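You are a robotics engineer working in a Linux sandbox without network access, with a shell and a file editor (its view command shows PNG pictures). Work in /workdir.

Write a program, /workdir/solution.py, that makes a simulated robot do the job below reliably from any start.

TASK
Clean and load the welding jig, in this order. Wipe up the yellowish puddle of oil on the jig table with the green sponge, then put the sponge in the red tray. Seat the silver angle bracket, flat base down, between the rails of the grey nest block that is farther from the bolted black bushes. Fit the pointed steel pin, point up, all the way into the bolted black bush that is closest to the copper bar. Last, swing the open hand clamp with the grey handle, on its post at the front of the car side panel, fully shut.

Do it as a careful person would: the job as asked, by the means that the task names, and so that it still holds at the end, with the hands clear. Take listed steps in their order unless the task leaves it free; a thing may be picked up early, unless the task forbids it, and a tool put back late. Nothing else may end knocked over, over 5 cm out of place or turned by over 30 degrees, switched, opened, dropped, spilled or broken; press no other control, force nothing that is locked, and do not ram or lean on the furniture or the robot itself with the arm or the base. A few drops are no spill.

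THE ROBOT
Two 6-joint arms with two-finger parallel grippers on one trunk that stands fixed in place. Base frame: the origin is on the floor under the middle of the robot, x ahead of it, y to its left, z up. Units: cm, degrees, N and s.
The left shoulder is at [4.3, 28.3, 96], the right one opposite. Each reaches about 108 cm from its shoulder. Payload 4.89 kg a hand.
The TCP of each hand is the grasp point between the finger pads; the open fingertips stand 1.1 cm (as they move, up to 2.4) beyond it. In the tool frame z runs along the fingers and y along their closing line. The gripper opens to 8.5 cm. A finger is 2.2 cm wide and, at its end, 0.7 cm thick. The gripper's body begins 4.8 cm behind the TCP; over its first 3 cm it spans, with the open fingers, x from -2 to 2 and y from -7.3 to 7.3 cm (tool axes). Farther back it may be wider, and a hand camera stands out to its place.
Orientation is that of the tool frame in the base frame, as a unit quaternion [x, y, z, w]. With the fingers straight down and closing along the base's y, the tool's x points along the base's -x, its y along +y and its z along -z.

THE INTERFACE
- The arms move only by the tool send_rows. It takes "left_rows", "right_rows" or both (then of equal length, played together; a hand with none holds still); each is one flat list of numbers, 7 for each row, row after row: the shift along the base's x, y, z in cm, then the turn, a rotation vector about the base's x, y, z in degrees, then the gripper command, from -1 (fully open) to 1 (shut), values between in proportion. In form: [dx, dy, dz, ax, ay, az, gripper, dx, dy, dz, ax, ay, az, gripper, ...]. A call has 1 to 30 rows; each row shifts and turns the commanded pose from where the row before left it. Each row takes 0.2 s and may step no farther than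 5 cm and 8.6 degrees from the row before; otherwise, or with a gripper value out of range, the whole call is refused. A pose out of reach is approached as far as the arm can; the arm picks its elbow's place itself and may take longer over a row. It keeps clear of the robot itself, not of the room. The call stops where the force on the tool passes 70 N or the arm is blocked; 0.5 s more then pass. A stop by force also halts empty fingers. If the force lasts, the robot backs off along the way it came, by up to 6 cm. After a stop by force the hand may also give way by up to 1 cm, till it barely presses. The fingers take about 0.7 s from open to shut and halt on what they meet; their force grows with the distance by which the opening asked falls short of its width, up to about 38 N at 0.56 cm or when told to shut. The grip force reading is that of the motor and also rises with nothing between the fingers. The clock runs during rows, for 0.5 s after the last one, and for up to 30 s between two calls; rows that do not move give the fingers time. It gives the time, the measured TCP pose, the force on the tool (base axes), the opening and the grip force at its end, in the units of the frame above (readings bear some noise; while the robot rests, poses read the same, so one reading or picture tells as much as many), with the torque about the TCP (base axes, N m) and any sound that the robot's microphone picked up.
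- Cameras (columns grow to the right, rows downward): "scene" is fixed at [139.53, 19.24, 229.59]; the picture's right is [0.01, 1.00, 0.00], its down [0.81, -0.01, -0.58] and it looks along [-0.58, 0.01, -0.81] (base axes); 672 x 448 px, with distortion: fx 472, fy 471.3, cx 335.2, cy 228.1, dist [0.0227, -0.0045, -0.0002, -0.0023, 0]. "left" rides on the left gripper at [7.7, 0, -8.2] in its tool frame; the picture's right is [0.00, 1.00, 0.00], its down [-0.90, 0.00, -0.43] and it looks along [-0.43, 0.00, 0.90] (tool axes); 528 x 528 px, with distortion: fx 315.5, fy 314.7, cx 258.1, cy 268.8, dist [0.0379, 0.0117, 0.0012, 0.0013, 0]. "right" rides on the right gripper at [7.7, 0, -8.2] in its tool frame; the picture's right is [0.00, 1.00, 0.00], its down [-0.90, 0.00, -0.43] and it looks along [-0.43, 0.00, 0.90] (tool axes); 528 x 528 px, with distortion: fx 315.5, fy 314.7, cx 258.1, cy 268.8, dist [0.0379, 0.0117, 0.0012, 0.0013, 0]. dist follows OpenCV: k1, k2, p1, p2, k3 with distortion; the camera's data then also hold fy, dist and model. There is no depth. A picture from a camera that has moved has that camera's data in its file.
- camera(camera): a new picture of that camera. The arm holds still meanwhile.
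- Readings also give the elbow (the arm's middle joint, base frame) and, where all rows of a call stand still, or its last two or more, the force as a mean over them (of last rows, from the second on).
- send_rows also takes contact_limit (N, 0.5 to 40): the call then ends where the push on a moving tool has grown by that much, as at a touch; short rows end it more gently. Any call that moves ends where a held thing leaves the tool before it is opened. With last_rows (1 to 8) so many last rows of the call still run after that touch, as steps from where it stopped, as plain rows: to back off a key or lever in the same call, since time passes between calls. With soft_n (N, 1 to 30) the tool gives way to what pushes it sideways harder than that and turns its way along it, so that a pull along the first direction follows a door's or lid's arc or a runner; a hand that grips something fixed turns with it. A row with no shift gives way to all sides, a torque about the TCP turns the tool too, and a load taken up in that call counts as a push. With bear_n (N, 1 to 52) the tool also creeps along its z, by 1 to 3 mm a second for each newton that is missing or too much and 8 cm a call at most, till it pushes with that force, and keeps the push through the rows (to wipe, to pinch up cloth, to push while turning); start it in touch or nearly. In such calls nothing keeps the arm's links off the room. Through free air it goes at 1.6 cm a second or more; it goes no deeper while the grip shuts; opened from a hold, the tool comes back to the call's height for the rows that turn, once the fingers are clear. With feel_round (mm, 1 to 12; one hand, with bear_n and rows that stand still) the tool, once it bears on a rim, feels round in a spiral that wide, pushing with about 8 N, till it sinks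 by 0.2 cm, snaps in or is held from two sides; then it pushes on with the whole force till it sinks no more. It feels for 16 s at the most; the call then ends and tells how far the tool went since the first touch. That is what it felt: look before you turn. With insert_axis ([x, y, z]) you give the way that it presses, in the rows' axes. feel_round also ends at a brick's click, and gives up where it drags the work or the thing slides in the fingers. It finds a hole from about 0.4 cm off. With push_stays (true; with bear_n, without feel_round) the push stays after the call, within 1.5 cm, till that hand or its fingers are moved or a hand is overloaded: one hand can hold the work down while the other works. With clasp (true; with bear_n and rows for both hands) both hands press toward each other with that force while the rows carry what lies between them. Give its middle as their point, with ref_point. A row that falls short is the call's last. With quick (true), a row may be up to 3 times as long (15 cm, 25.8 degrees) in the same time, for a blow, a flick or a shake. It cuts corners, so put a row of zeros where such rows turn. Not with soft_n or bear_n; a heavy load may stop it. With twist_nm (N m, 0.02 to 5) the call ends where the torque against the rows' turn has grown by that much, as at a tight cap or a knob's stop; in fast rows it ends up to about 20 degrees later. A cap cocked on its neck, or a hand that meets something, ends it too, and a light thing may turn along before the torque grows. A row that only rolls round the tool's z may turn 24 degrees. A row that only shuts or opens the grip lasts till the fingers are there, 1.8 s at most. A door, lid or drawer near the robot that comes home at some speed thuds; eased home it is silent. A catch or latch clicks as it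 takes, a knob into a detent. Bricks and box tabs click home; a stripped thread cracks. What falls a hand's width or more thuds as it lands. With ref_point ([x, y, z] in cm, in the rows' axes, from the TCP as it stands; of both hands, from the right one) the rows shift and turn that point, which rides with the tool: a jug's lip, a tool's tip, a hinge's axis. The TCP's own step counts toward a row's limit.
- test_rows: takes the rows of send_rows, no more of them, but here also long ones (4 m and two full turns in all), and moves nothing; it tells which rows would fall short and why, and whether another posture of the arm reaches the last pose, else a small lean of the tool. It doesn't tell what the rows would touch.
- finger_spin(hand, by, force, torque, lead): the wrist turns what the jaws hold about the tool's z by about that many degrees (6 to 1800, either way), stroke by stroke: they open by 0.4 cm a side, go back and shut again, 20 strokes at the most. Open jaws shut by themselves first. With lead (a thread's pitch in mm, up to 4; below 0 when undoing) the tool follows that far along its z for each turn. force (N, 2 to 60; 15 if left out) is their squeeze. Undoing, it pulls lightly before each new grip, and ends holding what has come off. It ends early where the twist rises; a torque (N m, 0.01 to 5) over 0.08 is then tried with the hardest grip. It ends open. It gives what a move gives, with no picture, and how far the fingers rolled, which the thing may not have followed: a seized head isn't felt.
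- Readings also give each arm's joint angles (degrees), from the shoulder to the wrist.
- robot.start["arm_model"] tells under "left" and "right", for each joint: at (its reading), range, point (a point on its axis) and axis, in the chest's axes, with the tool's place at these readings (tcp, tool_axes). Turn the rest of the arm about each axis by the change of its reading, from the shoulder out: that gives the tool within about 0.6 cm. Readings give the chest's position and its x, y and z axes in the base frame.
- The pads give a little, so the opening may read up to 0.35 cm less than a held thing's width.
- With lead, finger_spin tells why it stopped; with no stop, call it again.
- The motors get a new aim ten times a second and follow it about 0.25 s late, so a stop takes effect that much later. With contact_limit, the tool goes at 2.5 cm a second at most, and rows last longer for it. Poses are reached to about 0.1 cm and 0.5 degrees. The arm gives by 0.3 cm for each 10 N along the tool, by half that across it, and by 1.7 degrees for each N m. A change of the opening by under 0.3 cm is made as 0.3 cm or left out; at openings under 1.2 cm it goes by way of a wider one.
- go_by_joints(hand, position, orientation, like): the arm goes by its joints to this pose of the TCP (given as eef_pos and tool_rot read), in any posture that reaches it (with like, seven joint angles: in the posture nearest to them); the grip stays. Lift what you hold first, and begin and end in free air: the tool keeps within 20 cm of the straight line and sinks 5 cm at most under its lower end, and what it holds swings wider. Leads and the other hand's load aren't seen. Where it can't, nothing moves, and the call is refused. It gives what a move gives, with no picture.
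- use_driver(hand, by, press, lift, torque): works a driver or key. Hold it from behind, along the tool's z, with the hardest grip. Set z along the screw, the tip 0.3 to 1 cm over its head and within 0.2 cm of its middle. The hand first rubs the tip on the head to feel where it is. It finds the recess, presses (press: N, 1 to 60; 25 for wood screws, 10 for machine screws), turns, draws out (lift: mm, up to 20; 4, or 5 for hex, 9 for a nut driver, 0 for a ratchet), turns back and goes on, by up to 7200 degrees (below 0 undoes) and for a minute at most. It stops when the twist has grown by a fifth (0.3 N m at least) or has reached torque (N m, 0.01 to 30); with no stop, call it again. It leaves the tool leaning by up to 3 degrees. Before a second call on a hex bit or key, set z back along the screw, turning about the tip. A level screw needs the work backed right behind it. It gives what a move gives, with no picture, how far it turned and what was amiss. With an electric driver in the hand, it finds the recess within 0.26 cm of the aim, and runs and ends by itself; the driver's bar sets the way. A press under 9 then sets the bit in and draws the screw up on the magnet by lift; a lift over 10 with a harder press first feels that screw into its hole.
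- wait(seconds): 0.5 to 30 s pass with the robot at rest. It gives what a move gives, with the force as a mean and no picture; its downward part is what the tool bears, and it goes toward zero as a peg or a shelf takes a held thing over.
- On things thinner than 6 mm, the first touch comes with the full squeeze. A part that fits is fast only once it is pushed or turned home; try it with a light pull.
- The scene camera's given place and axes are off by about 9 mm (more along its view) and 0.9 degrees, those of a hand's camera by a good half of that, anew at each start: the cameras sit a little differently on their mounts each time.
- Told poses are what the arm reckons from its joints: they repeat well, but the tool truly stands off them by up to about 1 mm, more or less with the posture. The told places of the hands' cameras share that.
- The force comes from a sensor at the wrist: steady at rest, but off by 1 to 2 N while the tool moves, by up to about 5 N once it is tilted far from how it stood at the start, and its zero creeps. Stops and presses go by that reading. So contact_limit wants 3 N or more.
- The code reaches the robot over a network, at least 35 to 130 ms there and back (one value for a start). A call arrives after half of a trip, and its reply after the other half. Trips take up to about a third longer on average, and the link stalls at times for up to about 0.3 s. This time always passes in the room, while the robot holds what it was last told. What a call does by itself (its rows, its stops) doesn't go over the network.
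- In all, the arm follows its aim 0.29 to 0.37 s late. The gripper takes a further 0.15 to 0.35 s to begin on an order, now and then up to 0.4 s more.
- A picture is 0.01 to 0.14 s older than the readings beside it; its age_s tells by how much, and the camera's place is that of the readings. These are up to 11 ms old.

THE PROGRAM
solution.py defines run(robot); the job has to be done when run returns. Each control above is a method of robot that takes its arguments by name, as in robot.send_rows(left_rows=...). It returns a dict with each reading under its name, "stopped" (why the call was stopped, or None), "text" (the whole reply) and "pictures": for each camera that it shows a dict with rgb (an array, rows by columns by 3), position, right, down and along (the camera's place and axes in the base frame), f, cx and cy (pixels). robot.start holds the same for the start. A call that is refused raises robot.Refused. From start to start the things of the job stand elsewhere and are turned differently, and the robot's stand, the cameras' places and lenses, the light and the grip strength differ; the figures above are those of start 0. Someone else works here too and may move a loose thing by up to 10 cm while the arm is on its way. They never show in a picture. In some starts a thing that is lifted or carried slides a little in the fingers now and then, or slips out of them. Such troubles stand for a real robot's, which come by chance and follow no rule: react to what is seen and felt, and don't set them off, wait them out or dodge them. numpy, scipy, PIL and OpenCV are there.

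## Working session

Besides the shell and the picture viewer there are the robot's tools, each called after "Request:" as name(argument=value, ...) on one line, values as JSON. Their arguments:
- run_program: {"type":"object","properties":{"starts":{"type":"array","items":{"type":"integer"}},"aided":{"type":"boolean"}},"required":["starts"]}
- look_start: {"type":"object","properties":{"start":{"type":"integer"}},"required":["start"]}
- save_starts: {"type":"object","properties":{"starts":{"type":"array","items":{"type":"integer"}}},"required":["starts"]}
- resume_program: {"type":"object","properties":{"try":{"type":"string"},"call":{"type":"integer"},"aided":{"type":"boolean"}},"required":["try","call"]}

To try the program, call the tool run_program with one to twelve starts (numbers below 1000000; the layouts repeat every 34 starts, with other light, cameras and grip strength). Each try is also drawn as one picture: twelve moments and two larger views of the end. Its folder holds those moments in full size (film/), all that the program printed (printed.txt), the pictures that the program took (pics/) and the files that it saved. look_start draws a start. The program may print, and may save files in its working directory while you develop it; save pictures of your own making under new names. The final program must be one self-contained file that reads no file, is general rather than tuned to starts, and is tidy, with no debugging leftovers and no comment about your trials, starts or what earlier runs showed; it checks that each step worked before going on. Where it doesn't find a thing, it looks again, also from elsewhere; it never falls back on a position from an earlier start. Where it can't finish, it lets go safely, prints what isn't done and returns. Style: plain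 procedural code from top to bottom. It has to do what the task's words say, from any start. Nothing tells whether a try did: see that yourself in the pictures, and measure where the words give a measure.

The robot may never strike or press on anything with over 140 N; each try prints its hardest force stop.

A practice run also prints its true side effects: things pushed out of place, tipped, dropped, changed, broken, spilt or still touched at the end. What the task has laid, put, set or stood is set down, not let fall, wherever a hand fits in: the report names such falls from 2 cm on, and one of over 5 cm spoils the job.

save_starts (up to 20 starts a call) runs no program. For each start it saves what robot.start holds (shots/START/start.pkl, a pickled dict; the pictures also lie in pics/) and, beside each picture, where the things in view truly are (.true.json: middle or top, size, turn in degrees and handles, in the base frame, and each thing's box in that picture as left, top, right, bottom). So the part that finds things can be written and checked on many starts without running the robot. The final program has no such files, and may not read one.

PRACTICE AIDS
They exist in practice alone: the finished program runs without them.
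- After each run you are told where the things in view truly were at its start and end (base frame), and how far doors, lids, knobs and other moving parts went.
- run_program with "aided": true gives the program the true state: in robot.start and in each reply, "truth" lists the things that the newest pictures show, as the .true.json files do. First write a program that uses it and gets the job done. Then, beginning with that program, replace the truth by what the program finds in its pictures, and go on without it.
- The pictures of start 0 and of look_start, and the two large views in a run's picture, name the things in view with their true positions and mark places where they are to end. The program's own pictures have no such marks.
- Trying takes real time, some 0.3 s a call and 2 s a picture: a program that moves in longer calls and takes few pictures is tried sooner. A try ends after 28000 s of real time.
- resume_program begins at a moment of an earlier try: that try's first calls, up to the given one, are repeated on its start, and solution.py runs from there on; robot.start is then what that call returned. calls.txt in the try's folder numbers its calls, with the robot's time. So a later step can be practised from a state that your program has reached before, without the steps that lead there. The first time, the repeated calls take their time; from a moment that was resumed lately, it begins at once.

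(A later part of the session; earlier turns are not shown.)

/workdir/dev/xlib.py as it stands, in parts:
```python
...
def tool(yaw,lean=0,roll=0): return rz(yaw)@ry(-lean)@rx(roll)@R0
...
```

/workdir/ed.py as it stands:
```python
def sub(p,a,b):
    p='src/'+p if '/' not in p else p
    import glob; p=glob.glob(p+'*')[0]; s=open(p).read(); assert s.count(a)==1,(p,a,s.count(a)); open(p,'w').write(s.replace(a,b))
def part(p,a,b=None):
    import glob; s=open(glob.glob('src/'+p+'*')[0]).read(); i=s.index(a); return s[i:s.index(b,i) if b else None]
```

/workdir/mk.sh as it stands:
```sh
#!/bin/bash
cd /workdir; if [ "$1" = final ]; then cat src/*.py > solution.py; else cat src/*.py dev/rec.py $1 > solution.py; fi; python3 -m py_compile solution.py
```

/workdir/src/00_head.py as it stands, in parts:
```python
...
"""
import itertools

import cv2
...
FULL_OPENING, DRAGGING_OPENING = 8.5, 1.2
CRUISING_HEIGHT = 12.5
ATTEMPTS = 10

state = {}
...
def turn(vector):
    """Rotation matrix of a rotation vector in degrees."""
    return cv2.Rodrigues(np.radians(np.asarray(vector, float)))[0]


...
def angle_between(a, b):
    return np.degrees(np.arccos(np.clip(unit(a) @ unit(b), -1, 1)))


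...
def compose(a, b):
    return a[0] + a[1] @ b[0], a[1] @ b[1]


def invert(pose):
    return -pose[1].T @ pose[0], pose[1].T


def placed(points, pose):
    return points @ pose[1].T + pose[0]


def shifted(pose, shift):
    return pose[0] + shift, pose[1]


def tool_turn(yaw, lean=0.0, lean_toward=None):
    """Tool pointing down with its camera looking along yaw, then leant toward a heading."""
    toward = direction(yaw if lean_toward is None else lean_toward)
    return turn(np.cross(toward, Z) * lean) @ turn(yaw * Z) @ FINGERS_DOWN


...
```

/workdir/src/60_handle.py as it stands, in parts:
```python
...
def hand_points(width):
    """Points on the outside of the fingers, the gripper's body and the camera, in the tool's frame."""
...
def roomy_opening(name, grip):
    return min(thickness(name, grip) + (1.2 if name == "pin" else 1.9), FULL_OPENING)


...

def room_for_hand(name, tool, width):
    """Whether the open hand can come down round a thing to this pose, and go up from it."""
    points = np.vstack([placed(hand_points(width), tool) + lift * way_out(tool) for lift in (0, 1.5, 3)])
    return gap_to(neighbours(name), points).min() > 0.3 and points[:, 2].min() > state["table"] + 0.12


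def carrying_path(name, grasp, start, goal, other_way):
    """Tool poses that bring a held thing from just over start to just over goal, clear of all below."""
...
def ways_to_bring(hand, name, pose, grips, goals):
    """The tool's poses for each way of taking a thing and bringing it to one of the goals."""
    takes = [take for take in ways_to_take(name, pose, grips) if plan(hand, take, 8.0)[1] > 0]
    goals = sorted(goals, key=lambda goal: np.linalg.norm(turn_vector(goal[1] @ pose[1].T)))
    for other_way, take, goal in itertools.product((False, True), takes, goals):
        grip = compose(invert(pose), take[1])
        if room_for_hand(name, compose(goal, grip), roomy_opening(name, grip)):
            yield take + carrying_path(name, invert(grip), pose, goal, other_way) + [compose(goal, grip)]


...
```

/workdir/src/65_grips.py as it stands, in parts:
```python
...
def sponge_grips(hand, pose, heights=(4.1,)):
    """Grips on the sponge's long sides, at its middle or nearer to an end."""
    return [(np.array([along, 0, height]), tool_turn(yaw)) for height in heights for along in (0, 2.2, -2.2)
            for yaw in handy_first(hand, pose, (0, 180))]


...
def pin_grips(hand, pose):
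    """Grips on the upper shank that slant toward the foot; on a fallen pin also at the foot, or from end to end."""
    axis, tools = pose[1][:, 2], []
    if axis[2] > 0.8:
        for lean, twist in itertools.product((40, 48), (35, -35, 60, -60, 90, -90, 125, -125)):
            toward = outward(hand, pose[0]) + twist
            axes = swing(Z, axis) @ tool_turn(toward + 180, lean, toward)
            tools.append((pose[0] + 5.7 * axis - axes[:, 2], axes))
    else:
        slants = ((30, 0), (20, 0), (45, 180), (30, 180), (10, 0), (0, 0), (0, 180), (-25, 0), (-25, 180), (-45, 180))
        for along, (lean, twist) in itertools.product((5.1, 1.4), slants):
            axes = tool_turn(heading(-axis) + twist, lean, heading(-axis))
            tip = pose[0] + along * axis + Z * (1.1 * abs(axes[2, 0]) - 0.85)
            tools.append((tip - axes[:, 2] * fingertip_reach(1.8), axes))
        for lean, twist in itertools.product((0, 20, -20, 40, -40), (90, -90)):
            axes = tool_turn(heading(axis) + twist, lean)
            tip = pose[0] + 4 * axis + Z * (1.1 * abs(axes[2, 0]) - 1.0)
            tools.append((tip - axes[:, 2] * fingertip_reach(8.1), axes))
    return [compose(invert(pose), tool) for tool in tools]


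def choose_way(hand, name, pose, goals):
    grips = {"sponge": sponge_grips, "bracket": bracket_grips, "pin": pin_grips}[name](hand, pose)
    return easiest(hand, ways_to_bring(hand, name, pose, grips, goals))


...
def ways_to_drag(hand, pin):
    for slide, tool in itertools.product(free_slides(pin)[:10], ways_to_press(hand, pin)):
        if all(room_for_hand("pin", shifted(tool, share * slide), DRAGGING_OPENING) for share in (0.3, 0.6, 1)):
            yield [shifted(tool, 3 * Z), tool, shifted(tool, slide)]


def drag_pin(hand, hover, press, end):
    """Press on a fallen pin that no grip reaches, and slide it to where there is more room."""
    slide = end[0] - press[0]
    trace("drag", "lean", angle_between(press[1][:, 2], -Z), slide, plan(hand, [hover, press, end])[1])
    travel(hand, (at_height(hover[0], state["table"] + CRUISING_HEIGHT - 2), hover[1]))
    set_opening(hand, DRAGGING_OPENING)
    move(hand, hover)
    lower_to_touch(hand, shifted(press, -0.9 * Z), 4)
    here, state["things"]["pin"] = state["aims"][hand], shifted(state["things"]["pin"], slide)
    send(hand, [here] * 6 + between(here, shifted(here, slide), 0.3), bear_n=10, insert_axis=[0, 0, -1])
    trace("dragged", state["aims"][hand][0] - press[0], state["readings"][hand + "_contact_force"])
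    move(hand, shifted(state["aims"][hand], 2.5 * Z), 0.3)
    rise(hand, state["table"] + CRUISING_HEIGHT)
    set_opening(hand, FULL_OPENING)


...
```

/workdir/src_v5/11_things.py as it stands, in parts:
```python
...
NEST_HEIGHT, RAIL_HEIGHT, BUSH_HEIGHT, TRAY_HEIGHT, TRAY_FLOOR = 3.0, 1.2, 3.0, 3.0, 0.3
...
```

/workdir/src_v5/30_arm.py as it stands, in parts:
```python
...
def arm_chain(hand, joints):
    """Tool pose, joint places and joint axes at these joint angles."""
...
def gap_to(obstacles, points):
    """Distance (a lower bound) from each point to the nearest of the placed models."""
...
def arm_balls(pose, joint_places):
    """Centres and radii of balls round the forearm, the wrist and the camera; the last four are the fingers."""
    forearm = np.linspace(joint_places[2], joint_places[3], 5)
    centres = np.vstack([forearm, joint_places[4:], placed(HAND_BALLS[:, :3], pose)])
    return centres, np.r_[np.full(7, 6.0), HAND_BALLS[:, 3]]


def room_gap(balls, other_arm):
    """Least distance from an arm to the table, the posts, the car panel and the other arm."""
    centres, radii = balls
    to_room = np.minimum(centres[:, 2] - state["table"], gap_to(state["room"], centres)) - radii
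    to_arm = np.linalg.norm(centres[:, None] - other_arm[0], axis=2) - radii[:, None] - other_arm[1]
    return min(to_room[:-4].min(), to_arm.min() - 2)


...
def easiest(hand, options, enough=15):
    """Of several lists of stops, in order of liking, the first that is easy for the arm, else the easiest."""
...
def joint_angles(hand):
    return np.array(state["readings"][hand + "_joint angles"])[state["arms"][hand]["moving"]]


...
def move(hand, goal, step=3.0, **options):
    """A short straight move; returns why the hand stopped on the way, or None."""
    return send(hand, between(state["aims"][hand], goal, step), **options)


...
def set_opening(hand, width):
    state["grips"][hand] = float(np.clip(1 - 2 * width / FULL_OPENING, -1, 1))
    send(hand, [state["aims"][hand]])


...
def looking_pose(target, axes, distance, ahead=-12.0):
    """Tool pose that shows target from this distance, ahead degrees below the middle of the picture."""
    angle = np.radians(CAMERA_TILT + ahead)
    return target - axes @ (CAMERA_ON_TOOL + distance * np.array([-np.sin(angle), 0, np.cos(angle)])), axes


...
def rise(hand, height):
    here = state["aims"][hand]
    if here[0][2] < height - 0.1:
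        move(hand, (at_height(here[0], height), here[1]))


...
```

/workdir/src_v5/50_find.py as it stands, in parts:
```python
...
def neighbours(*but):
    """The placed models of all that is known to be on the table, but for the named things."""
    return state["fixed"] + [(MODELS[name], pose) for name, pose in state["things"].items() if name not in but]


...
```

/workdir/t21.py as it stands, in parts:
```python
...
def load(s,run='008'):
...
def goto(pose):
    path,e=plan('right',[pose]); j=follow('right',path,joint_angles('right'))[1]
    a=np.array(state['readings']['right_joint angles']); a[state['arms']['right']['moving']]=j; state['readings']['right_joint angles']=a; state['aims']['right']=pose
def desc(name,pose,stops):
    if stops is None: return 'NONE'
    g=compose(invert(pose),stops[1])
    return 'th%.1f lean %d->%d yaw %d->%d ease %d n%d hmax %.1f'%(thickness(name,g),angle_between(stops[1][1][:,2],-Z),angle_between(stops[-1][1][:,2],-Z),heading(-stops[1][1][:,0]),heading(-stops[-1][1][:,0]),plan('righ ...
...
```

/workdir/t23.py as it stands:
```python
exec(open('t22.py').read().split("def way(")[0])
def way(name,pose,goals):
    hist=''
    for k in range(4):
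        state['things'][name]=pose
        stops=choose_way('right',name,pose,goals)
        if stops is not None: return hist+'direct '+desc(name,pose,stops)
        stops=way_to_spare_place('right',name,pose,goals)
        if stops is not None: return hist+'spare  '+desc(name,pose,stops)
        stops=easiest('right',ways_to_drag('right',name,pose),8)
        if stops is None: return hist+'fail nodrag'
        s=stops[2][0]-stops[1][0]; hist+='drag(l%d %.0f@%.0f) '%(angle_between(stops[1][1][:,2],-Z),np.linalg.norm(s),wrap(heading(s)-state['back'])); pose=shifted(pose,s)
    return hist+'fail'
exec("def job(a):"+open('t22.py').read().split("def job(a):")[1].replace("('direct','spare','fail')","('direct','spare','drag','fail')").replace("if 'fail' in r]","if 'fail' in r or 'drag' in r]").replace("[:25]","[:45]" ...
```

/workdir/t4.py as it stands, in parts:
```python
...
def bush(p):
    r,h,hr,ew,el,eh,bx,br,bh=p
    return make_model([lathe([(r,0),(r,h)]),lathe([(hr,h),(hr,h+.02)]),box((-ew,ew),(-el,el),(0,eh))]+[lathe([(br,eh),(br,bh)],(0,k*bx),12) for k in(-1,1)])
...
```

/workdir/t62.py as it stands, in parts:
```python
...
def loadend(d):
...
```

```bash
cd /workdir && cat > t64.py <<'EOF'
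exec(open('t62.py').read().split("if __name__=='__main__':\n  for s in (126")[0])
d='runs/034_start134'; nest,bush=loadend(d); log=pickle.load(open(d+'/log.pkl','rb'))
for i in (82,83,84):
    state['readings'].update(log[i][2]); j=joint_angles('right'); tool,pts,ax=arm_chain('right',j)
    print(i,log[i][2]['stopped'],log[i][2]['right_contact_force'],j,'lean',angle_between(tool[1][:,2],-Z),'tcp',tool[0]); print(pts, ax[3:])
    C,R=arm_balls(tool,pts); print(np.c_[C,R,C[:,2]-71-R,gap_to(neighbours('pin'),C)-R].round(1))
print(bush[0],state['back'])
EOF
python3 t64.py | tail -32; ls runs/034_start134/film
```

```text
 [ 93.4 -24.3  82.8   6.    5.8   5.3]
 [ 85.5 -28.9  86.8   6.    9.8  13.9]
 [ 95.2 -23.3  82.    4.5   6.5   4.9]
 [100.9 -20.   87.5   2.5  14.    9.9]
 [102.3 -23.7  79.4   3.5   4.9   2.5]
 [ 98.3 -16.8  79.4   3.5   4.9   1.4]
 [106.3 -21.4  77.4   2.2   4.2   1.2]
 [102.3 -14.5  77.4   2.2   4.2   1.3]]
84 None [-1.9, -0.5, 6.6] [  0.6  84.5  40.1 188.9  66.  168.5] lean 66.65611826290994 tcp [104.59 -17.76  77.24]
[[  6.01 -42.02  96.02]
 [  5.87 -28.22  96.02]
 [ 48.3  -40.88 100.1 ]
 [ 80.56 -40.55  77.83]
 [ 80.43 -27.84  77.82]
 [ 92.95 -23.65  82.87]] [[ 0.01 -1.    0.  ]
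 [-0.43 -0.   -0.9 ]
 [ 0.82  0.42 -0.4 ]]
[[ 48.3 -40.9 100.1   6.   23.1  39.2]
 [ 56.4 -40.8  94.5   6.   17.5  42.6]
 [ 64.4 -40.7  89.    6.   12.   36.9]
 [ 72.5 -40.6  83.4   6.    6.4  31.4]
 [ 80.6 -40.5  77.8   6.    0.8  24.9]
 [ 80.4 -27.8  77.8   6.    0.8  16.7]
 [ 92.9 -23.7  82.9   6.    5.9   5.3]
 [ 84.8 -27.8  86.8   6.    9.8  13.6]
 [ 94.8 -22.7  82.    4.5   6.5   4.8]
 [100.6 -19.7  87.6   2.5  14.1   9.9]
 [101.9 -23.6  79.4   3.5   4.9   2.6]
 [ 98.3 -16.5  79.4   3.5   4.9   1.1]
 [106.  -21.5  77.5   2.2   4.3   1.3]
 [102.4 -14.4  77.4   2.2   4.2   1.3]]
[106.15 -16.68  70.95] 45.02691756377884
00_759s.png
01_759s.png
02_799s.png
03_799s.png
04_847s.png
05_847s.png
06_894s.png
07_894s.png
08_943s.png
09_943s.png
10_955s.png
11_955s.png
```

```bash
cd /workdir && grep -l "leant" runs/*/out.txt; grep -h "leant" runs/*/out.txt | head; cat > t65.py <<'EOF'
exec(open('t62.py').read().split("if __name__=='__main__':\n  for s in (126")[0])
import glob
for d in sorted(glob.glob('runs/02[0-5]_*')):
    try: nest,bush=loadend(d)
    except Exception as e: continue
    log=pickle.load(open(d+'/log.pkl','rb')); lo=[]; rg=[]
    for n,k,r in log:
        if n=='send_rows':
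            state['readings'].update(r); j=joint_angles('right'); tool,pts,ax=arm_chain('right',j); C,R=arm_balls(tool,pts)
            lo.append(C[:8,2].min()-71); rg.append((gap_to(state['room'],C)-R)[:8].min())
    print(d,'lowest',np.round(min(lo),1),'room',np.round(min(rg),1),end=' | ')
EOF
python3 t65.py
```

```text
runs/034_start134/out.txt
[84] TEXT: the right forearm leant on something, up to 36 N
runs/020_start1020 lowest 16.6 room 6.2 | runs/020_start1022 lowest 16.5 room 4.4 | runs/020_start1030 lowest 16.8 room 5.3 | runs/020_start1035 lowest 16.6 room 5.2 | runs/020_start1044 lowest 16.6 room 9.8 | runs/020_start1048 lowest 8.0 room 5.0 | runs/020_start1049 lowest 16.5 room 10.2 | runs/020_start1052 lowest 15.5 room 10.2 | runs/021_start2041 lowest 16.8 room 5.2 | runs/021_start2043 lowest 16.8 room 5.3 | runs/021_start2046 lowest 16.6 room 4.1 | runs/021_start2061 lowest 16.7 room 6.3 | runs/021_start2064 lowest 16.5 room 10.1 | runs/021_start2068 lowest 16.7 room 4.7 | runs/021_start2069 lowest 16.7 room 10.2 | runs/021_start2070 lowest 12.8 room 5.0 | runs/021_start2072 lowest 15.6 room 9.4 | runs/021_start2073 lowest 15.8 room 10.2 | runs/025_start102 lowest 9.6 room 5.2 | runs/025_start103 lowest 15.1 room 5.3 | runs/025_start117 lowest 11.2 room 6.2 | runs/025_start126 lowest 13.6 room 9.8 | runs/025_start130 lowest 10.6 room 4.7 | runs/025_start134 lowest 15.5 room 8.9 | 
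```

```bash
cd /workdir && cat > t65.py <<'EOF'
exec(open('t62.py').read().split("if __name__=='__main__':\n  for s in (126")[0])
for d in ['runs/020_start1048','runs/021_start2070']:
    nest,bush=loadend(d)
    log=pickle.load(open(d+'/log.pkl','rb'))
    for i,(n,k,r) in enumerate(log):
        if n=='send_rows':
            state['readings'].update(r); j=joint_angles('right'); tool,pts,ax=arm_chain('right',j); C,R=arm_balls(tool,pts)
            if C[:8,2].min()-71<13: print(d,i,round(C[:8,2].min()-71,1),tool[0],round(angle_between(tool[1][:,2],-Z)))
EOF
python3 t65.py; grep -E "way|slip|left the" runs/020_start1048/out.txt
```

```text
runs/020_start1048 208 12.8 [ 45.84 -37.04  73.71] 45
runs/020_start1048 210 12.7 [ 45.77 -36.97  73.68] 45
runs/020_start1048 236 11.7 [ 56.47 -94.68  81.57] 85
runs/020_start1048 238 10.7 [ 56.47 -94.68  80.6 ] 85
runs/020_start1048 239 10.6 [ 56.48 -94.62  80.51] 85
runs/020_start1048 240 10.7 [ 56.62 -94.58  80.56] 85
runs/020_start1048 241 9.4 [ 56.63 -94.6   79.27] 85
runs/020_start1048 242 8.2 [ 56.6  -94.5   78.07] 85
runs/020_start1048 243 8.0 [ 56.57 -94.52  78.04] 86
runs/020_start1048 244 11.2 [ 56.58 -94.55  81.06] 85
runs/021_start2070 173 12.8 [ 49.48 -91.67  73.8 ] 45
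runs/021_start2070 175 12.8 [ 49.48 -91.67  73.8 ] 45
[61] way sponge True lean 0.23 0.0 yaw -14.26 -89.86 6.6 24.45
[83] way bracket True lean 15.0 15.0 yaw 0.27 0.09 8.0 24.48
[94] STOP: stopped in row 5 (right hand): the held thing left the tool; the commanded pose is now the measured one
[104] way bracket True lean 15.0 15.0 yaw 2.17 0.09 8.0 25.44
[119] way bracket True lean 15.0 15.0 yaw 2.36 0.09 8.0 16.84
[156] way pin True lean 40.0 40.0 yaw 179.75 179.68 1.8 20.97
[166] STOP: stopped in row 9 (right hand): the held thing left the tool; the commanded pose is now the measured one
[181] way pin False lean 0.0 9.16 yaw -87.16 0.01 1.8 20.83
[202] way pin True lean 45.0 52.0 yaw -3.48 -0.0 1.8 24.78
[213] STOP: stopped in row 9 (right hand): the held thing left the tool; the commanded pose is now the measured one
[223] way pin True lean 20.0 77.0 yaw 177.33 -120.0 1.8 11.37
```

```bash
cd /workdir && cat > e1.py <<'EOF'
from ed import *
sub('00','CRUISING_HEIGHT = 12.5\n','CRUISING_HEIGHT, LEAST_WRIST_HEIGHT = 12.5, 10.5\n')
sub('30','''    return min(to_room[:-4].min(), to_arm.min() - 2)
''','''    return min(to_room[:-4].min(), to_arm.min() - 2, centres[:7, 2].min() - state["table"] - LEAST_WRIST_HEIGHT)
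''')
sub('60','''        if room_for_hand(name, compose(goal, grip), roomy_opening(name, grip)):
            yield take + carrying_path(name, invert(grip), pose, goal, other_way) + [compose(goal, grip)]
''','''        end = compose(goal, grip)
        if angle_between(end[1][:, 2], -Z) < 62 and room_for_hand(name, end, roomy_opening(name, grip)):
            yield take + carrying_path(name, invert(grip), pose, goal, other_way) + [end]
''')
sub('65','slants = ((30, 0), (20, 0), (45, 180), (30, 180), (10, 0), (0, 0), (0, 180), (-25, 0), (-25, 180), (-45, 180))',
 'slants = ((45, 180), (37, 180), (0, 0), (0, 180), (15, 0), (25, 180), (30, 0), (-25, 0), (-25, 180), (-45, 180))')
sub('65','''    move(hand, shifted(state["aims"][hand], 2.5 * Z), 0.3)
    rise(hand, state["table"] + CRUISING_HEIGHT)
    set_opening(hand, FULL_OPENING)
''','''    with contextlib.suppress(Mishap):
        move(hand, shifted(state["aims"][hand], 2.5 * Z), 0.3)  # The robot may report the pin as lost here.
    rise(hand, state["table"] + CRUISING_HEIGHT)
    set_opening(hand, FULL_OPENING)
''')
sub('00','import itertools\n','import contextlib\nimport itertools\n')
s=open('t23.py').read().replace("stops=easiest('right',ways_to_drag('right',name,pose),8)","stops=easiest('right',ways_to_drag('right',pose),8) if name=='pin' else None"); open('t23.py','w').write(s)
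EOF
python3 e1.py; ./mk.sh; python3 t21.py; (time python3 t23.py pin_fallen 20) > v/t23.out 2>&1; cut -c1-170 v/t23.out
```

```text
0 bracket th8.0 lean 14->14 yaw 44->45 ease 48 n16 hmax 5.4 0.3
0 pin     th1.8 lean 39->40 yaw -116->-131 ease 33 n16 hmax 5.4 0.2
1 bracket th8.0 lean 14->14 yaw 44->44 ease 50 n16 hmax 5.4 0.3
1 pin     th1.8 lean 39->39 yaw -121->-136 ease 32 n16 hmax 5.4 0.2
15 bracket th8.0 lean 14->14 yaw 45->45 ease 50 n16 hmax 5.4 0.4
15 pin     th1.8 lean 39->39 yaw -120->-105 ease 21 n16 hmax 5.4 0.2
24 bracket th8.0 lean 14->14 yaw 45->44 ease 32 n16 hmax 5.4 0.3
24 pin     th1.8 lean 39->39 yaw -115->-130 ease 32 n16 hmax 5.4 0.3
28 bracket th8.0 lean 14->14 yaw 0->0 ease 24 n16 hmax 5.4 0.3
28 pin     th1.8 lean 40->40 yaw 179->179 ease 20 n16 hmax 5.4 0.3
29 bracket th8.0 lean 14->14 yaw 45->45 ease 35 n16 hmax 5.4 0.3
29 pin     th1.8 lean 40->40 yaw -119->-134 ease 24 n16 hmax 5.4 0.3
32 bracket th8.0 lean 14->14 yaw 45->45 ease 36 n16 hmax 5.4 0.3
32 pin     th1.8 lean 39->39 yaw -97->-142 ease 15 n16 hmax 5.4 1.6
pin_fallen {'direct': 90, 'spare': 50, 'drag': 1, 'fail': 0} max t 16.1
   24 pin_fallen U42 V-7 head -70 gap 0.1 drag(l0 7@125) spare  th1.8 lean 0->0 yaw 154->-180 ease 20 n15 hmax 1.2 t15.2

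real	5m35.562s
user	11m1.571s
sys	0m0.835s
```

```bash
cd /workdir && ./mk.sh dev/fault.py
```

```text
(no output)
```

Request:
run_program(starts=[136,139,151,160,164,165,168,169], aided=true)

```text
start 136: the program ran to its end; ended at 132 s after 92 calls; force stops 0; side effects: none; picture: runs/035_start136/film.png
truly, at the start (base frame, cm): scouring sponge middle [53.7, -5.7, 72.6]; shim tray middle [29.0, 33.2, 72.5], turned -45.0 degrees; gusset bracket middle [64.3, 4.9, 72.8], turned -45.0 degrees; left bracket nest top [57.3, 27.6, 74.0], turned -45.0 degrees; locating pin middle [72.8, -6.4, 75.0], turned -45.0 degrees; left pin bush top [95.5, -13.4, 71.0], turned -45.0 degrees; front middle hand clamp middle [45.2, 55.1, 125.0], turned to 75.0 degrees (shut 0.0, open 75.0)
truly, at the end (base frame, cm): scouring sponge middle [53.8, 13.4, 72.6]; shim tray middle [29.0, 33.2, 72.5], turned -45.0 degrees; gusset bracket middle [64.3, 4.9, 72.8], turned -45.0 degrees; left bracket nest top [57.3, 27.6, 74.0], turned -45.0 degrees; locating pin middle [72.8, -6.4, 75.0], turned -45.0 degrees; left pin bush top [95.5, -13.4, 71.0], turned -45.0 degrees; front middle hand clamp middle [45.2, 55.1, 125.0], turned to 75.0 degrees (shut 0.0, open 75.0)
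truly, parts that move: front middle hand clamp turns from 0 (shut) to 75 (open) degrees: 75 at the start, 75 to 75 on the way, 75 at the end
Trying again: there is no room to take the sponge.
Stopped: there is no room to take the sponge. Not done: put the sponge in the tray, seat the bracket, fit the pin, shut the clamp.
ok cpu 25

start 139: the program ran to its end; ended at 98 s after 65 calls; force stops 0; side effects: none; picture: runs/035_start139/film.png
truly, at the start (base frame, cm): scouring sponge middle [53.7, -12.7, 72.6]; shim tray middle [29.0, 26.2, 72.5], turned -45.0 degrees; gusset bracket middle [64.3, -2.1, 72.8], turned -45.0 degrees; left bracket nest top [57.3, 20.5, 74.0], turned -45.0 degrees; locating pin middle [72.8, -13.4, 75.0], turned -45.0 degrees; left pin bush top [95.5, -20.5, 71.0], turned -45.0 degrees; front middle hand clamp middle [45.2, 48.1, 125.0], turned to 75.0 degrees (shut 0.0, open 75.0)
truly, at the end (base frame, cm): scouring sponge middle [53.4, 5.3, 72.6]; shim tray middle [29.0, 26.2, 72.5], turned -45.0 degrees; gusset bracket middle [64.3, -2.1, 72.8], turned -45.0 degrees; left bracket nest top [57.3, 20.5, 74.0], turned -45.0 degrees; locating pin middle [72.8, -13.4, 75.0], turned -45.0 degrees; left pin bush top [95.5, -20.5, 71.0], turned -45.0 degrees; front middle hand clamp middle [45.2, 48.1, 125.0], turned to 75.0 degrees (shut 0.0, open 75.0)
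truly, parts that move: front middle hand clamp turns from 0 (shut) to 75 (open) degrees: 75 at the start, 75 to 75 on the way, 75 at the end
Trying again: there is no room to take the sponge.
Stopped: there is no room to take the sponge. Not done: put the sponge in the tray, seat the bracket, fit the pin, shut the clamp.
ok cpu 22

start 151: the program ran to its end; ended at 144 s after 94 calls; force stops 0; side effects: none; picture: runs/035_start151/film.png
truly, at the start (base frame, cm): scouring sponge middle [57.3, -9.2, 72.6]; shim tray middle [32.5, 29.7, 72.5], turned -45.0 degrees; gusset bracket middle [67.9, 1.4, 72.8], turned -45.0 degrees; left bracket nest top [60.8, 24.0, 74.0], turned -45.0 degrees; locating pin middle [76.4, -9.9, 75.0], turned -45.0 degrees; left pin bush top [99.0, -17.0, 71.0], turned -45.0 degrees; front middle hand clamp middle [48.8, 51.6, 125.0], turned to 75.0 degrees (shut 0.0, open 75.0)
truly, at the end (base frame, cm): scouring sponge middle [57.2, 9.0, 72.6]; shim tray middle [32.5, 29.7, 72.5], turned -45.0 degrees; gusset bracket middle [67.9, 1.4, 72.8], turned -45.0 degrees; left bracket nest top [60.8, 24.0, 74.0], turned -45.0 degrees; locating pin middle [76.4, -9.9, 75.0], turned -45.0 degrees; left pin bush top [99.0, -17.0, 71.0], turned -45.0 degrees; front middle hand clamp middle [48.8, 51.6, 125.0], turned to 75.0 degrees (shut 0.0, open 75.0)
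truly, parts that move: front middle hand clamp turns from 0 (shut) to 75 (open) degrees: 75 at the start, 75 to 75 on the way, 75 at the end
Trying again: there is no room to take the sponge.
Stopped: there is no room to take the sponge. Not done: put the sponge in the tray, seat the bracket, fit the pin, shut the clamp.
ok cpu 32

start 160: the program ran to its end; ended at 111 s after 69 calls; force stops 0; side effects: none; picture: runs/035_start160/film.png
truly, at the start (base frame, cm): scouring sponge middle [57.3, -2.1, 72.6]; shim tray middle [32.5, 36.8, 72.5], turned -45.0 degrees; gusset bracket middle [67.9, 8.5, 72.8], turned -45.0 degrees; left bracket nest top [60.8, 31.1, 74.0], turned -45.0 degrees; locating pin middle [76.4, -2.8, 75.0], turned -45.0 degrees; left pin bush top [99.0, -9.9, 71.0], turned -45.0 degrees; front middle hand clamp middle [48.8, 58.7, 125.0], turned to 75.0 degrees (shut 0.0, open 75.0)
truly, at the end (base frame, cm): scouring sponge middle [57.1, 16.0, 72.6]; shim tray middle [32.5, 36.8, 72.5], turned -45.0 degrees; gusset bracket middle [67.9, 8.5, 72.8], turned -45.0 degrees; left bracket nest top [60.8, 31.1, 74.0], turned -45.0 degrees; locating pin middle [76.4, -2.8, 75.0], turned -45.0 degrees; left pin bush top [99.0, -9.9, 71.0], turned -45.0 degrees; front middle hand clamp middle [48.8, 58.7, 125.0], turned to 75.0 degrees (shut 0.0, open 75.0)
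truly, parts that move: front middle hand clamp turns from 0 (shut) to 75 (open) degrees: 75 at the start, 75 to 75 on the way, 75 at the end
Trying again: there is no room to take the sponge.
Stopped: there is no room to take the sponge. Not done: put the sponge in the tray, seat the bracket, fit the pin, shut the clamp.
ok cpu 31

start 164: the program ran to its end; ended at 122 s after 85 calls; force stops 0; side effects: none; picture: runs/035_start164/film.png
truly, at the start (base frame, cm): scouring sponge middle [34.0, -57.0, 72.6]; shim tray middle [44.0, -12.0, 72.5], turned -90.0 degrees; gusset bracket middle [49.0, -57.0, 72.8], turned -90.0 degrees; left bracket nest top [60.0, -36.0, 74.0], turned -90.0 degrees; locating pin middle [47.0, -71.0, 75.0], turned -90.0 degrees; left pin bush top [58.0, -92.0, 71.0], turned -90.0 degrees; front middle hand clamp middle [71.0, -8.0, 125.0], turned to 75.0 degrees (shut 0.0, open 75.0); front left hand clamp middle [78.4, 29.7, 119.4], turned to -0.0 degrees (shut 0.0, open 75.0)
truly, at the end (base frame, cm): scouring sponge middle [44.0, -45.5, 72.6]; shim tray middle [44.0, -12.0, 72.5], turned -90.0 degrees; gusset bracket middle [49.0, -57.0, 72.8], turned -90.0 degrees; left bracket nest top [60.0, -36.0, 74.0], turned -90.0 degrees; locating pin middle [47.0, -71.0, 75.0], turned -90.0 degrees; left pin bush top [58.0, -92.0, 71.0], turned -90.0 degrees; front middle hand clamp middle [71.0, -8.0, 125.0], turned to 75.0 degrees (shut 0.0, open 75.0); front left hand clamp middle [78.4, 29.7, 119.4], turned to -0.0 degrees (shut 0.0, open 75.0)
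truly, parts that move: front middle hand clamp turns from 0 (shut) to 75 (open) degrees: 75 at the start, 75 to 75 on the way, 75 at the end; front left hand clamp turns from 0 (shut) to 75 (open) degrees: -0 at the start, -0 to -0 on the way, -0 at the end
Trying again: there is no room to take the sponge.
Stopped: there is no room to take the sponge. Not done: put the sponge in the tray, seat the bracket, fit the pin, shut the clamp.
ok cpu 26

start 165: the program ran to its end; ended at 159 s after 117 calls; force stops 0; side effects: none; picture: runs/035_start165/film.png
truly, at the start (base frame, cm): scouring sponge middle [60.8, -5.6, 72.6]; shim tray middle [36.0, 33.2, 72.5], turned -45.0 degrees; gusset bracket middle [71.4, 5.0, 72.8], turned -45.0 degrees; left bracket nest top [64.3, 27.6, 74.0], turned -45.0 degrees; locating pin middle [79.9, -6.3, 75.0], turned -45.0 degrees; left pin bush top [102.5, -13.4, 71.0], turned -45.0 degrees; front middle hand clamp middle [52.3, 55.2, 125.0], turned to 75.0 degrees (shut 0.0, open 75.0)
truly, at the end (base frame, cm): scouring sponge middle [60.7, 13.7, 72.6]; shim tray middle [36.0, 33.2, 72.5], turned -45.0 degrees; gusset bracket middle [71.4, 5.0, 72.8], turned -45.0 degrees; left bracket nest top [64.3, 27.6, 74.0], turned -45.0 degrees; locating pin middle [79.9, -6.3, 75.0], turned -45.0 degrees; left pin bush top [102.5, -13.4, 71.0], turned -45.0 degrees; front middle hand clamp middle [52.3, 55.2, 125.0], turned to 75.0 degrees (shut 0.0, open 75.0)
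truly, parts that move: front middle hand clamp turns from 0 (shut) to 75 (open) degrees: 75 at the start, 75 to 75 on the way, 75 at the end
Trying again: there is no room to take the sponge.
Stopped: there is no room to take the sponge. Not done: put the sponge in the tray, seat the bracket, fit the pin, shut the clamp.
ok cpu 26

start 168: the program ran to its end; ended at 106 s after 70 calls; force stops 0; side effects: none; picture: runs/035_start168/film.png
truly, at the start (base frame, cm): scouring sponge middle [64.4, -9.2, 72.6]; shim tray middle [39.6, 29.7, 72.5], turned -45.0 degrees; gusset bracket middle [75.0, 1.4, 72.8], turned -45.0 degrees; left bracket nest top [67.9, 24.1, 74.0], turned -45.0 degrees; locating pin middle [83.4, -9.9, 75.0], turned -45.0 degrees; left pin bush top [106.1, -16.9, 71.0], turned -45.0 degrees; front middle hand clamp middle [55.8, 51.6, 125.0], turned to 75.0 degrees (shut 0.0, open 75.0)
truly, at the end (base frame, cm): scouring sponge middle [64.2, 9.2, 72.6]; shim tray middle [39.6, 29.7, 72.5], turned -45.0 degrees; gusset bracket middle [75.0, 1.4, 72.8], turned -45.0 degrees; left bracket nest top [67.9, 24.1, 74.0], turned -45.0 degrees; locating pin middle [83.4, -9.9, 75.0], turned -45.0 degrees; left pin bush top [106.1, -16.9, 71.0], turned -45.0 degrees; front middle hand clamp middle [55.8, 51.6, 125.0], turned to 75.0 degrees (shut 0.0, open 75.0)
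truly, parts that move: front middle hand clamp turns from 0 (shut) to 75 (open) degrees: 75 at the start, 75 to 75 on the way, 75 at the end
Trying again: there is no room to take the sponge.
Stopped: there is no room to take the sponge. Not done: put the sponge in the tray, seat the bracket, fit the pin, shut the clamp.
ok cpu 23

start 169: the program ran to its end; ended at 157 s after 92 calls; force stops 0; side effects: none; picture: runs/035_start169/film.png
truly, at the start (base frame, cm): scouring sponge middle [64.3, -9.2, 72.6]; shim tray middle [39.6, 29.7, 72.5], turned -45.0 degrees; gusset bracket middle [75.0, 1.4, 72.8], turned -45.0 degrees; left bracket nest top [67.9, 24.0, 74.0], turned -45.0 degrees; locating pin middle [83.4, -9.9, 75.0], turned -45.0 degrees; left pin bush top [106.1, -17.0, 71.0], turned -45.0 degrees; front middle hand clamp middle [55.8, 51.6, 125.0], turned to 75.0 degrees (shut 0.0, open 75.0)
truly, at the end (base frame, cm): scouring sponge middle [64.3, 9.8, 72.6]; shim tray middle [39.6, 29.7, 72.5], turned -45.0 degrees; gusset bracket middle [75.0, 1.4, 72.8], turned -45.0 degrees; left bracket nest top [67.9, 24.0, 74.0], turned -45.0 degrees; locating pin middle [83.4, -9.9, 75.0], turned -45.0 degrees; left pin bush top [106.1, -17.0, 71.0], turned -45.0 degrees; front middle hand clamp middle [55.8, 51.6, 125.0], turned to 75.0 degrees (shut 0.0, open 75.0)
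truly, parts that move: front middle hand clamp turns from 0 (shut) to 75 (open) degrees: 75 at the start, 75 to 75 on the way, 75 at the end
Trying again: there is no room to take the sponge.
Stopped: there is no room to take the sponge. Not done: put the sponge in the tray, seat the bracket, fit the pin, shut the clamp.
ok cpu 37
```

```bash
cd /workdir && cat > t24.py <<'EOF'
exec(open('t21.py').read().split("if __name__")[0])
for s in (0,1,15,24,28,29,32):
    nest,bush,O,U,V,J=load(s); state['things']['sponge']=p=(O+10*U-14*V,J); tray=state['things']['tray']
    goto(looking_pose(p[0],tool_turn(state['back']),27,-14))
    goals=[compose(tray,(TRAY_FLOOR*Z,turn(yaw*Z))) for yaw in (0,180)]
    g=sponge_grips('right',p)[0]; t=compose(goals[0],g); P=placed(hand_points(8.5),t)
    print(s,'gap at tray %.2f'%gap_to(neighbours('sponge'),P).min(),desc('sponge',p,choose_way('right','sponge',p,goals)))
EOF
python3 t24.py | head -2; cat > e1.py <<'EOF'
from ed import *
sub('60','def room_for_hand(name, tool, width):','def room_for_hand(name, tool, width, margin=0.3):')
sub('60','points).min() > 0.3 and','points).min() > margin and')
sub('60','room_for_hand(name, end, roomy_opening(name, grip))','room_for_hand(name, end, roomy_opening(name, grip), 0.12)')
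EOF
python3 e1.py; python3 t24.py; sed -n 1,58p src/70_wipe.py | grep -n -A22 "def take_sponge"; ./mk.sh dev/fault.py
```

```text
0 gap at tray 0.30 NONE
1 gap at tray 0.30 NONE
0 gap at tray 0.30 th6.6 lean 0->0 yaw -45->-45 ease 55 n22 hmax 4.7
1 gap at tray 0.30 th6.6 lean 0->0 yaw -45->-45 ease 62 n22 hmax 4.7
15 gap at tray 0.30 th6.6 lean 0->0 yaw -44->-44 ease 60 n22 hmax 4.7
24 gap at tray 0.30 th6.6 lean 0->0 yaw -44->-44 ease 43 n22 hmax 4.7
28 gap at tray 0.30 th6.6 lean 0->0 yaw -90->-90 ease 23 n22 hmax 4.7
29 gap at tray 0.30 th6.6 lean 0->0 yaw -44->-44 ease 49 n22 hmax 4.7
32 gap at tray 0.30 th6.6 lean 0->0 yaw -44->-44 ease 54 n22 hmax 4.7
51:def take_sponge(hand):
52-    pose = locate(hand, "sponge")
53-    stops = easiest(hand, ways_to_take("sponge", pose, sponge_grips(hand, pose, (3.3, 4.1))))
54-    if stops is None:
55-        raise Trouble("there is no room to take the sponge")
56-    pick_up(hand, "sponge", stops)
57-
58-
```

```bash
cd /workdir && sed -i 's/margin=0.3)/margin=0.28)/' src/60_handle.py && ./mk.sh dev/fault.py
```

```text
(no output)
```

Request:
run_program(starts=[136,139,151,160,164,165,168,169], aided=true)

```text
start 136: the program ran to its end; ended at 485 s after 352 calls; force stops 0; side effects: none; picture: runs/036_start136/film.png
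truly, at the start (base frame, cm): scouring sponge middle [53.7, -5.7, 72.6]; shim tray middle [29.0, 33.2, 72.5], turned -45.0 degrees; gusset bracket middle [64.3, 4.9, 72.8], turned -45.0 degrees; left bracket nest top [57.3, 27.6, 74.0], turned -45.0 degrees; locating pin middle [72.8, -6.4, 75.0], turned -45.0 degrees; left pin bush top [95.5, -13.4, 71.0], turned -45.0 degrees; front middle hand clamp middle [45.2, 55.1, 125.0], turned to 75.0 degrees (shut 0.0, open 75.0)
truly, at the end (base frame, cm): scouring sponge middle [29.0, 33.2, 73.0]; shim tray middle [29.0, 33.2, 72.5], turned -45.0 degrees; gusset bracket middle [57.3, 27.5, 75.8], turned -45.0 degrees; left bracket nest top [57.3, 27.6, 74.0], turned -45.0 degrees; locating pin middle [95.5, -13.4, 75.0], turned -99.0 degrees; left pin bush top [95.5, -13.4, 71.0], turned -45.0 degrees; front middle hand clamp middle [50.4, 60.3, 119.5], turned to -0.0 degrees (shut 0.0, open 75.0)
truly, parts that move: front middle hand clamp turns from 0 (shut) to 75 (open) degrees: 75 at the start, -0 to 75 on the way, -0 at the end; front left hand clamp turns from 0 (shut) to 75 (open) degrees: -0 at the start, -0 to -0 on the way, -0 at the end
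The job is done.
ok cpu 66

start 139: the program ran to its end; ended at 383 s after 265 calls; force stops 0; side effects: none; picture: runs/036_start139/film.png
truly, at the start (base frame, cm): scouring sponge middle [53.7, -12.7, 72.6]; shim tray middle [29.0, 26.2, 72.5], turned -45.0 degrees; gusset bracket middle [64.3, -2.1, 72.8], turned -45.0 degrees; left bracket nest top [57.3, 20.5, 74.0], turned -45.0 degrees; locating pin middle [72.8, -13.4, 75.0], turned -45.0 degrees; left pin bush top [95.5, -20.5, 71.0], turned -45.0 degrees; front middle hand clamp middle [45.2, 48.1, 125.0], turned to 75.0 degrees (shut 0.0, open 75.0)
truly, at the end (base frame, cm): scouring sponge middle [30.0, 25.6, 73.0]; shim tray middle [29.1, 26.1, 72.5], turned -45.0 degrees; gusset bracket middle [57.3, 20.5, 75.8], turned -45.0 degrees; left bracket nest top [57.3, 20.5, 74.0], turned -45.0 degrees; locating pin middle [95.5, -20.5, 75.0], turned -45.0 degrees; left pin bush top [95.5, -20.5, 71.0], turned -45.0 degrees; front middle hand clamp middle [50.4, 53.2, 119.5], turned to -0.0 degrees (shut 0.0, open 75.0)
truly, parts that move: front middle hand clamp turns from 0 (shut) to 75 (open) degrees: 75 at the start, -0 to 75 on the way, -0 at the end; front left hand clamp turns from 0 (shut) to 75 (open) degrees: -0 at the start, -0 to -0 on the way, -0 at the end
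The job is done.
ok cpu 66

start 151: the program ran to its end; ended at 446 s after 305 calls; force stops 0; side effects: none; picture: runs/036_start151/film.png
truly, at the start (base frame, cm): scouring sponge middle [57.3, -9.2, 72.6]; shim tray middle [32.5, 29.7, 72.5], turned -45.0 degrees; gusset bracket middle [67.9, 1.4, 72.8], turned -45.0 degrees; left bracket nest top [60.8, 24.0, 74.0], turned -45.0 degrees; locating pin middle [76.4, -9.9, 75.0], turned -45.0 degrees; left pin bush top [99.0, -17.0, 71.0], turned -45.0 degrees; front middle hand clamp middle [48.8, 51.6, 125.0], turned to 75.0 degrees (shut 0.0, open 75.0)
truly, at the end (base frame, cm): scouring sponge middle [32.6, 29.5, 73.0]; shim tray middle [32.5, 29.7, 72.5], turned -45.0 degrees; gusset bracket middle [60.8, 24.0, 75.8], turned -45.0 degrees; left bracket nest top [60.8, 24.0, 74.0], turned -45.0 degrees; locating pin middle [99.0, -17.0, 75.0], turned -21.0 degrees; left pin bush top [99.0, -17.0, 71.0], turned -45.0 degrees; front middle hand clamp middle [53.9, 56.7, 119.5], turned to -0.0 degrees (shut 0.0, open 75.0)
truly, parts that move: front middle hand clamp turns from 0 (shut) to 75 (open) degrees: 75 at the start, -0 to 75 on the way, -0 at the end; front left hand clamp turns from 0 (shut) to 75 (open) degrees: -0 at the start, -0 to -0 on the way, -0 at the end
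The job is done.
ok cpu 59

start 160: the program ran to its end; ended at 529 s after 349 calls; force stops 0; side effects: none; picture: runs/036_start160/film.png
truly, at the start (base frame, cm): scouring sponge middle [57.3, -2.1, 72.6]; shim tray middle [32.5, 36.8, 72.5], turned -45.0 degrees; gusset bracket middle [67.9, 8.5, 72.8], turned -45.0 degrees; left bracket nest top [60.8, 31.1, 74.0], turned -45.0 degrees; locating pin middle [76.4, -2.8, 75.0], turned -45.0 degrees; left pin bush top [99.0, -9.9, 71.0], turned -45.0 degrees; front middle hand clamp middle [48.8, 58.7, 125.0], turned to 75.0 degrees (shut 0.0, open 75.0)
truly, at the end (base frame, cm): scouring sponge middle [32.5, 36.8, 73.0]; shim tray middle [32.5, 36.8, 72.5], turned -45.0 degrees; gusset bracket middle [60.8, 31.2, 75.8], turned -45.0 degrees; left bracket nest top [60.8, 31.1, 74.0], turned -45.0 degrees; locating pin middle [99.0, -10.0, 75.0], turned -14.0 degrees; left pin bush top [99.0, -9.9, 71.0], turned -45.0 degrees; front middle hand clamp middle [53.9, 63.8, 119.5], turned to -0.0 degrees (shut 0.0, open 75.0)
truly, parts that move: front middle hand clamp turns from 0 (shut) to 75 (open) degrees: 75 at the start, -0 to 75 on the way, -0 at the end; front left hand clamp turns from 0 (shut) to 75 (open) degrees: -0 at the start, -0 to -0 on the way, -0 at the end
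The job is done.
ok cpu 90

start 164: the program ran to its end; ended at 341 s after 242 calls; force stops 0; side effects: none; picture: runs/036_start164/film.png
truly, at the start (base frame, cm): scouring sponge middle [34.0, -57.0, 72.6]; shim tray middle [44.0, -12.0, 72.5], turned -90.0 degrees; gusset bracket middle [49.0, -57.0, 72.8], turned -90.0 degrees; left bracket nest top [60.0, -36.0, 74.0], turned -90.0 degrees; locating pin middle [47.0, -71.0, 75.0], turned -90.0 degrees; left pin bush top [58.0, -92.0, 71.0], turned -90.0 degrees; front middle hand clamp middle [71.0, -8.0, 125.0], turned to 75.0 degrees (shut 0.0, open 75.0); front left hand clamp middle [78.4, 29.7, 119.4], turned to -0.0 degrees (shut 0.0, open 75.0)
truly, at the end (base frame, cm): scouring sponge middle [44.0, -12.0, 73.0]; shim tray middle [44.0, -12.0, 72.5], turned -90.0 degrees; gusset bracket middle [60.1, -36.0, 75.8], turned -90.0 degrees; left bracket nest top [60.0, -36.0, 74.0], turned -90.0 degrees; locating pin middle [57.9, -92.0, 75.0], turned -88.0 degrees; left pin bush top [58.0, -92.0, 71.0], turned -90.0 degrees; front middle hand clamp middle [78.3, -8.0, 119.5], turned to -0.0 degrees (shut 0.0, open 75.0); front left hand clamp middle [78.4, 29.7, 119.4], turned to -0.0 degrees (shut 0.0, open 75.0)
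truly, parts that move: front middle hand clamp turns from 0 (shut) to 75 (open) degrees: 75 at the start, -0 to 75 on the way, -0 at the end; front left hand clamp turns from 0 (shut) to 75 (open) degrees: -0 at the start, -0 to -0 on the way, -0 at the end
The job is done.
ok cpu 44

start 165: the program ran to its end; ended at 247 s after 175 calls; force stops 0; side effects: none; picture: runs/036_start165/film.png
truly, at the start (base frame, cm): scouring sponge middle [60.8, -5.6, 72.6]; shim tray middle [36.0, 33.2, 72.5], turned -45.0 degrees; gusset bracket middle [71.4, 5.0, 72.8], turned -45.0 degrees; left bracket nest top [64.3, 27.6, 74.0], turned -45.0 degrees; locating pin middle [79.9, -6.3, 75.0], turned -45.0 degrees; left pin bush top [102.5, -13.4, 71.0], turned -45.0 degrees; front middle hand clamp middle [52.3, 55.2, 125.0], turned to 75.0 degrees (shut 0.0, open 75.0)
truly, at the end (base frame, cm): scouring sponge middle [36.1, 33.3, 73.0]; shim tray middle [36.0, 33.2, 72.5], turned -45.0 degrees; gusset bracket middle [64.3, 27.6, 75.8], turned -45.0 degrees; left bracket nest top [64.3, 27.6, 74.0], turned -45.0 degrees; locating pin middle [102.5, -13.4, 75.0], turned -75.0 degrees; left pin bush top [102.5, -13.4, 71.0], turned -45.0 degrees; front middle hand clamp middle [57.4, 60.3, 119.5], turned to -0.0 degrees (shut 0.0, open 75.0)
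truly, parts that move: front middle hand clamp turns from 0 (shut) to 75 (open) degrees: 75 at the start, -0 to 75 on the way, -0 at the end; front left hand clamp turns from 0 (shut) to 75 (open) degrees: -0 at the start, -0 to -0 on the way, -0 at the end
The job is done.
ok cpu 24

start 168: the program ran to its end; ended at 362 s after 218 calls; force stops 0; side effects: none; picture: runs/036_start168/film.png
truly, at the start (base frame, cm): scouring sponge middle [64.4, -9.2, 72.6]; shim tray middle [39.6, 29.7, 72.5], turned -45.0 degrees; gusset bracket middle [75.0, 1.4, 72.8], turned -45.0 degrees; left bracket nest top [67.9, 24.1, 74.0], turned -45.0 degrees; locating pin middle [83.4, -9.9, 75.0], turned -45.0 degrees; left pin bush top [106.1, -16.9, 71.0], turned -45.0 degrees; front middle hand clamp middle [55.8, 51.6, 125.0], turned to 75.0 degrees (shut 0.0, open 75.0)
truly, at the end (base frame, cm): scouring sponge middle [39.8, 30.0, 73.0]; shim tray middle [39.6, 29.7, 72.5], turned -45.0 degrees; gusset bracket middle [67.9, 24.1, 75.8], turned -45.0 degrees; left bracket nest top [67.9, 24.1, 74.0], turned -45.0 degrees; locating pin middle [106.1, -16.9, 75.0], turned -108.0 degrees; left pin bush top [106.1, -16.9, 71.0], turned -45.0 degrees; front middle hand clamp middle [61.0, 56.8, 119.5], turned to -0.0 degrees (shut 0.0, open 75.0)
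truly, parts that move: front middle hand clamp turns from 0 (shut) to 75 (open) degrees: 75 at the start, -0 to 75 on the way, -0 at the end; front left hand clamp turns from 0 (shut) to 75 (open) degrees: -0 at the start, -0 to -0 on the way, -0 at the end
The job is done.
ok cpu 69

start 169: the program ran to its end; ended at 567 s after 371 calls; force stops 0; side effects: none; picture: runs/036_start169/film.png
truly, at the start (base frame, cm): scouring sponge middle [64.3, -9.2, 72.6]; shim tray middle [39.6, 29.7, 72.5], turned -45.0 degrees; gusset bracket middle [75.0, 1.4, 72.8], turned -45.0 degrees; left bracket nest top [67.9, 24.0, 74.0], turned -45.0 degrees; locating pin middle [83.4, -9.9, 75.0], turned -45.0 degrees; left pin bush top [106.1, -17.0, 71.0], turned -45.0 degrees; front middle hand clamp middle [55.8, 51.6, 125.0], turned to 75.0 degrees (shut 0.0, open 75.0)
truly, at the end (base frame, cm): scouring sponge middle [39.8, 29.7, 73.0]; shim tray middle [39.6, 29.7, 72.5], turned -45.0 degrees; gusset bracket middle [67.9, 24.0, 75.8], turned -45.0 degrees; left bracket nest top [67.9, 24.0, 74.0], turned -45.0 degrees; locating pin middle [112.7, -26.1, 72.2], turned -35.0 degrees; left pin bush top [106.1, -17.0, 71.0], turned -45.0 degrees; front middle hand clamp middle [55.8, 51.6, 125.0], turned to 75.0 degrees (shut 0.0, open 75.0); shim middle [131.9, -47.0, 71.1], turned -20.0 degrees
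truly, parts that move: front middle hand clamp turns from 0 (shut) to 75 (open) degrees: 75 at the start, 75 to 75 on the way, 75 at the end
Trying again: there is no room to take the pin.
Stopped: there is no room to take the pin. Not done: fit the pin, shut the clamp.
ok cpu 175
```

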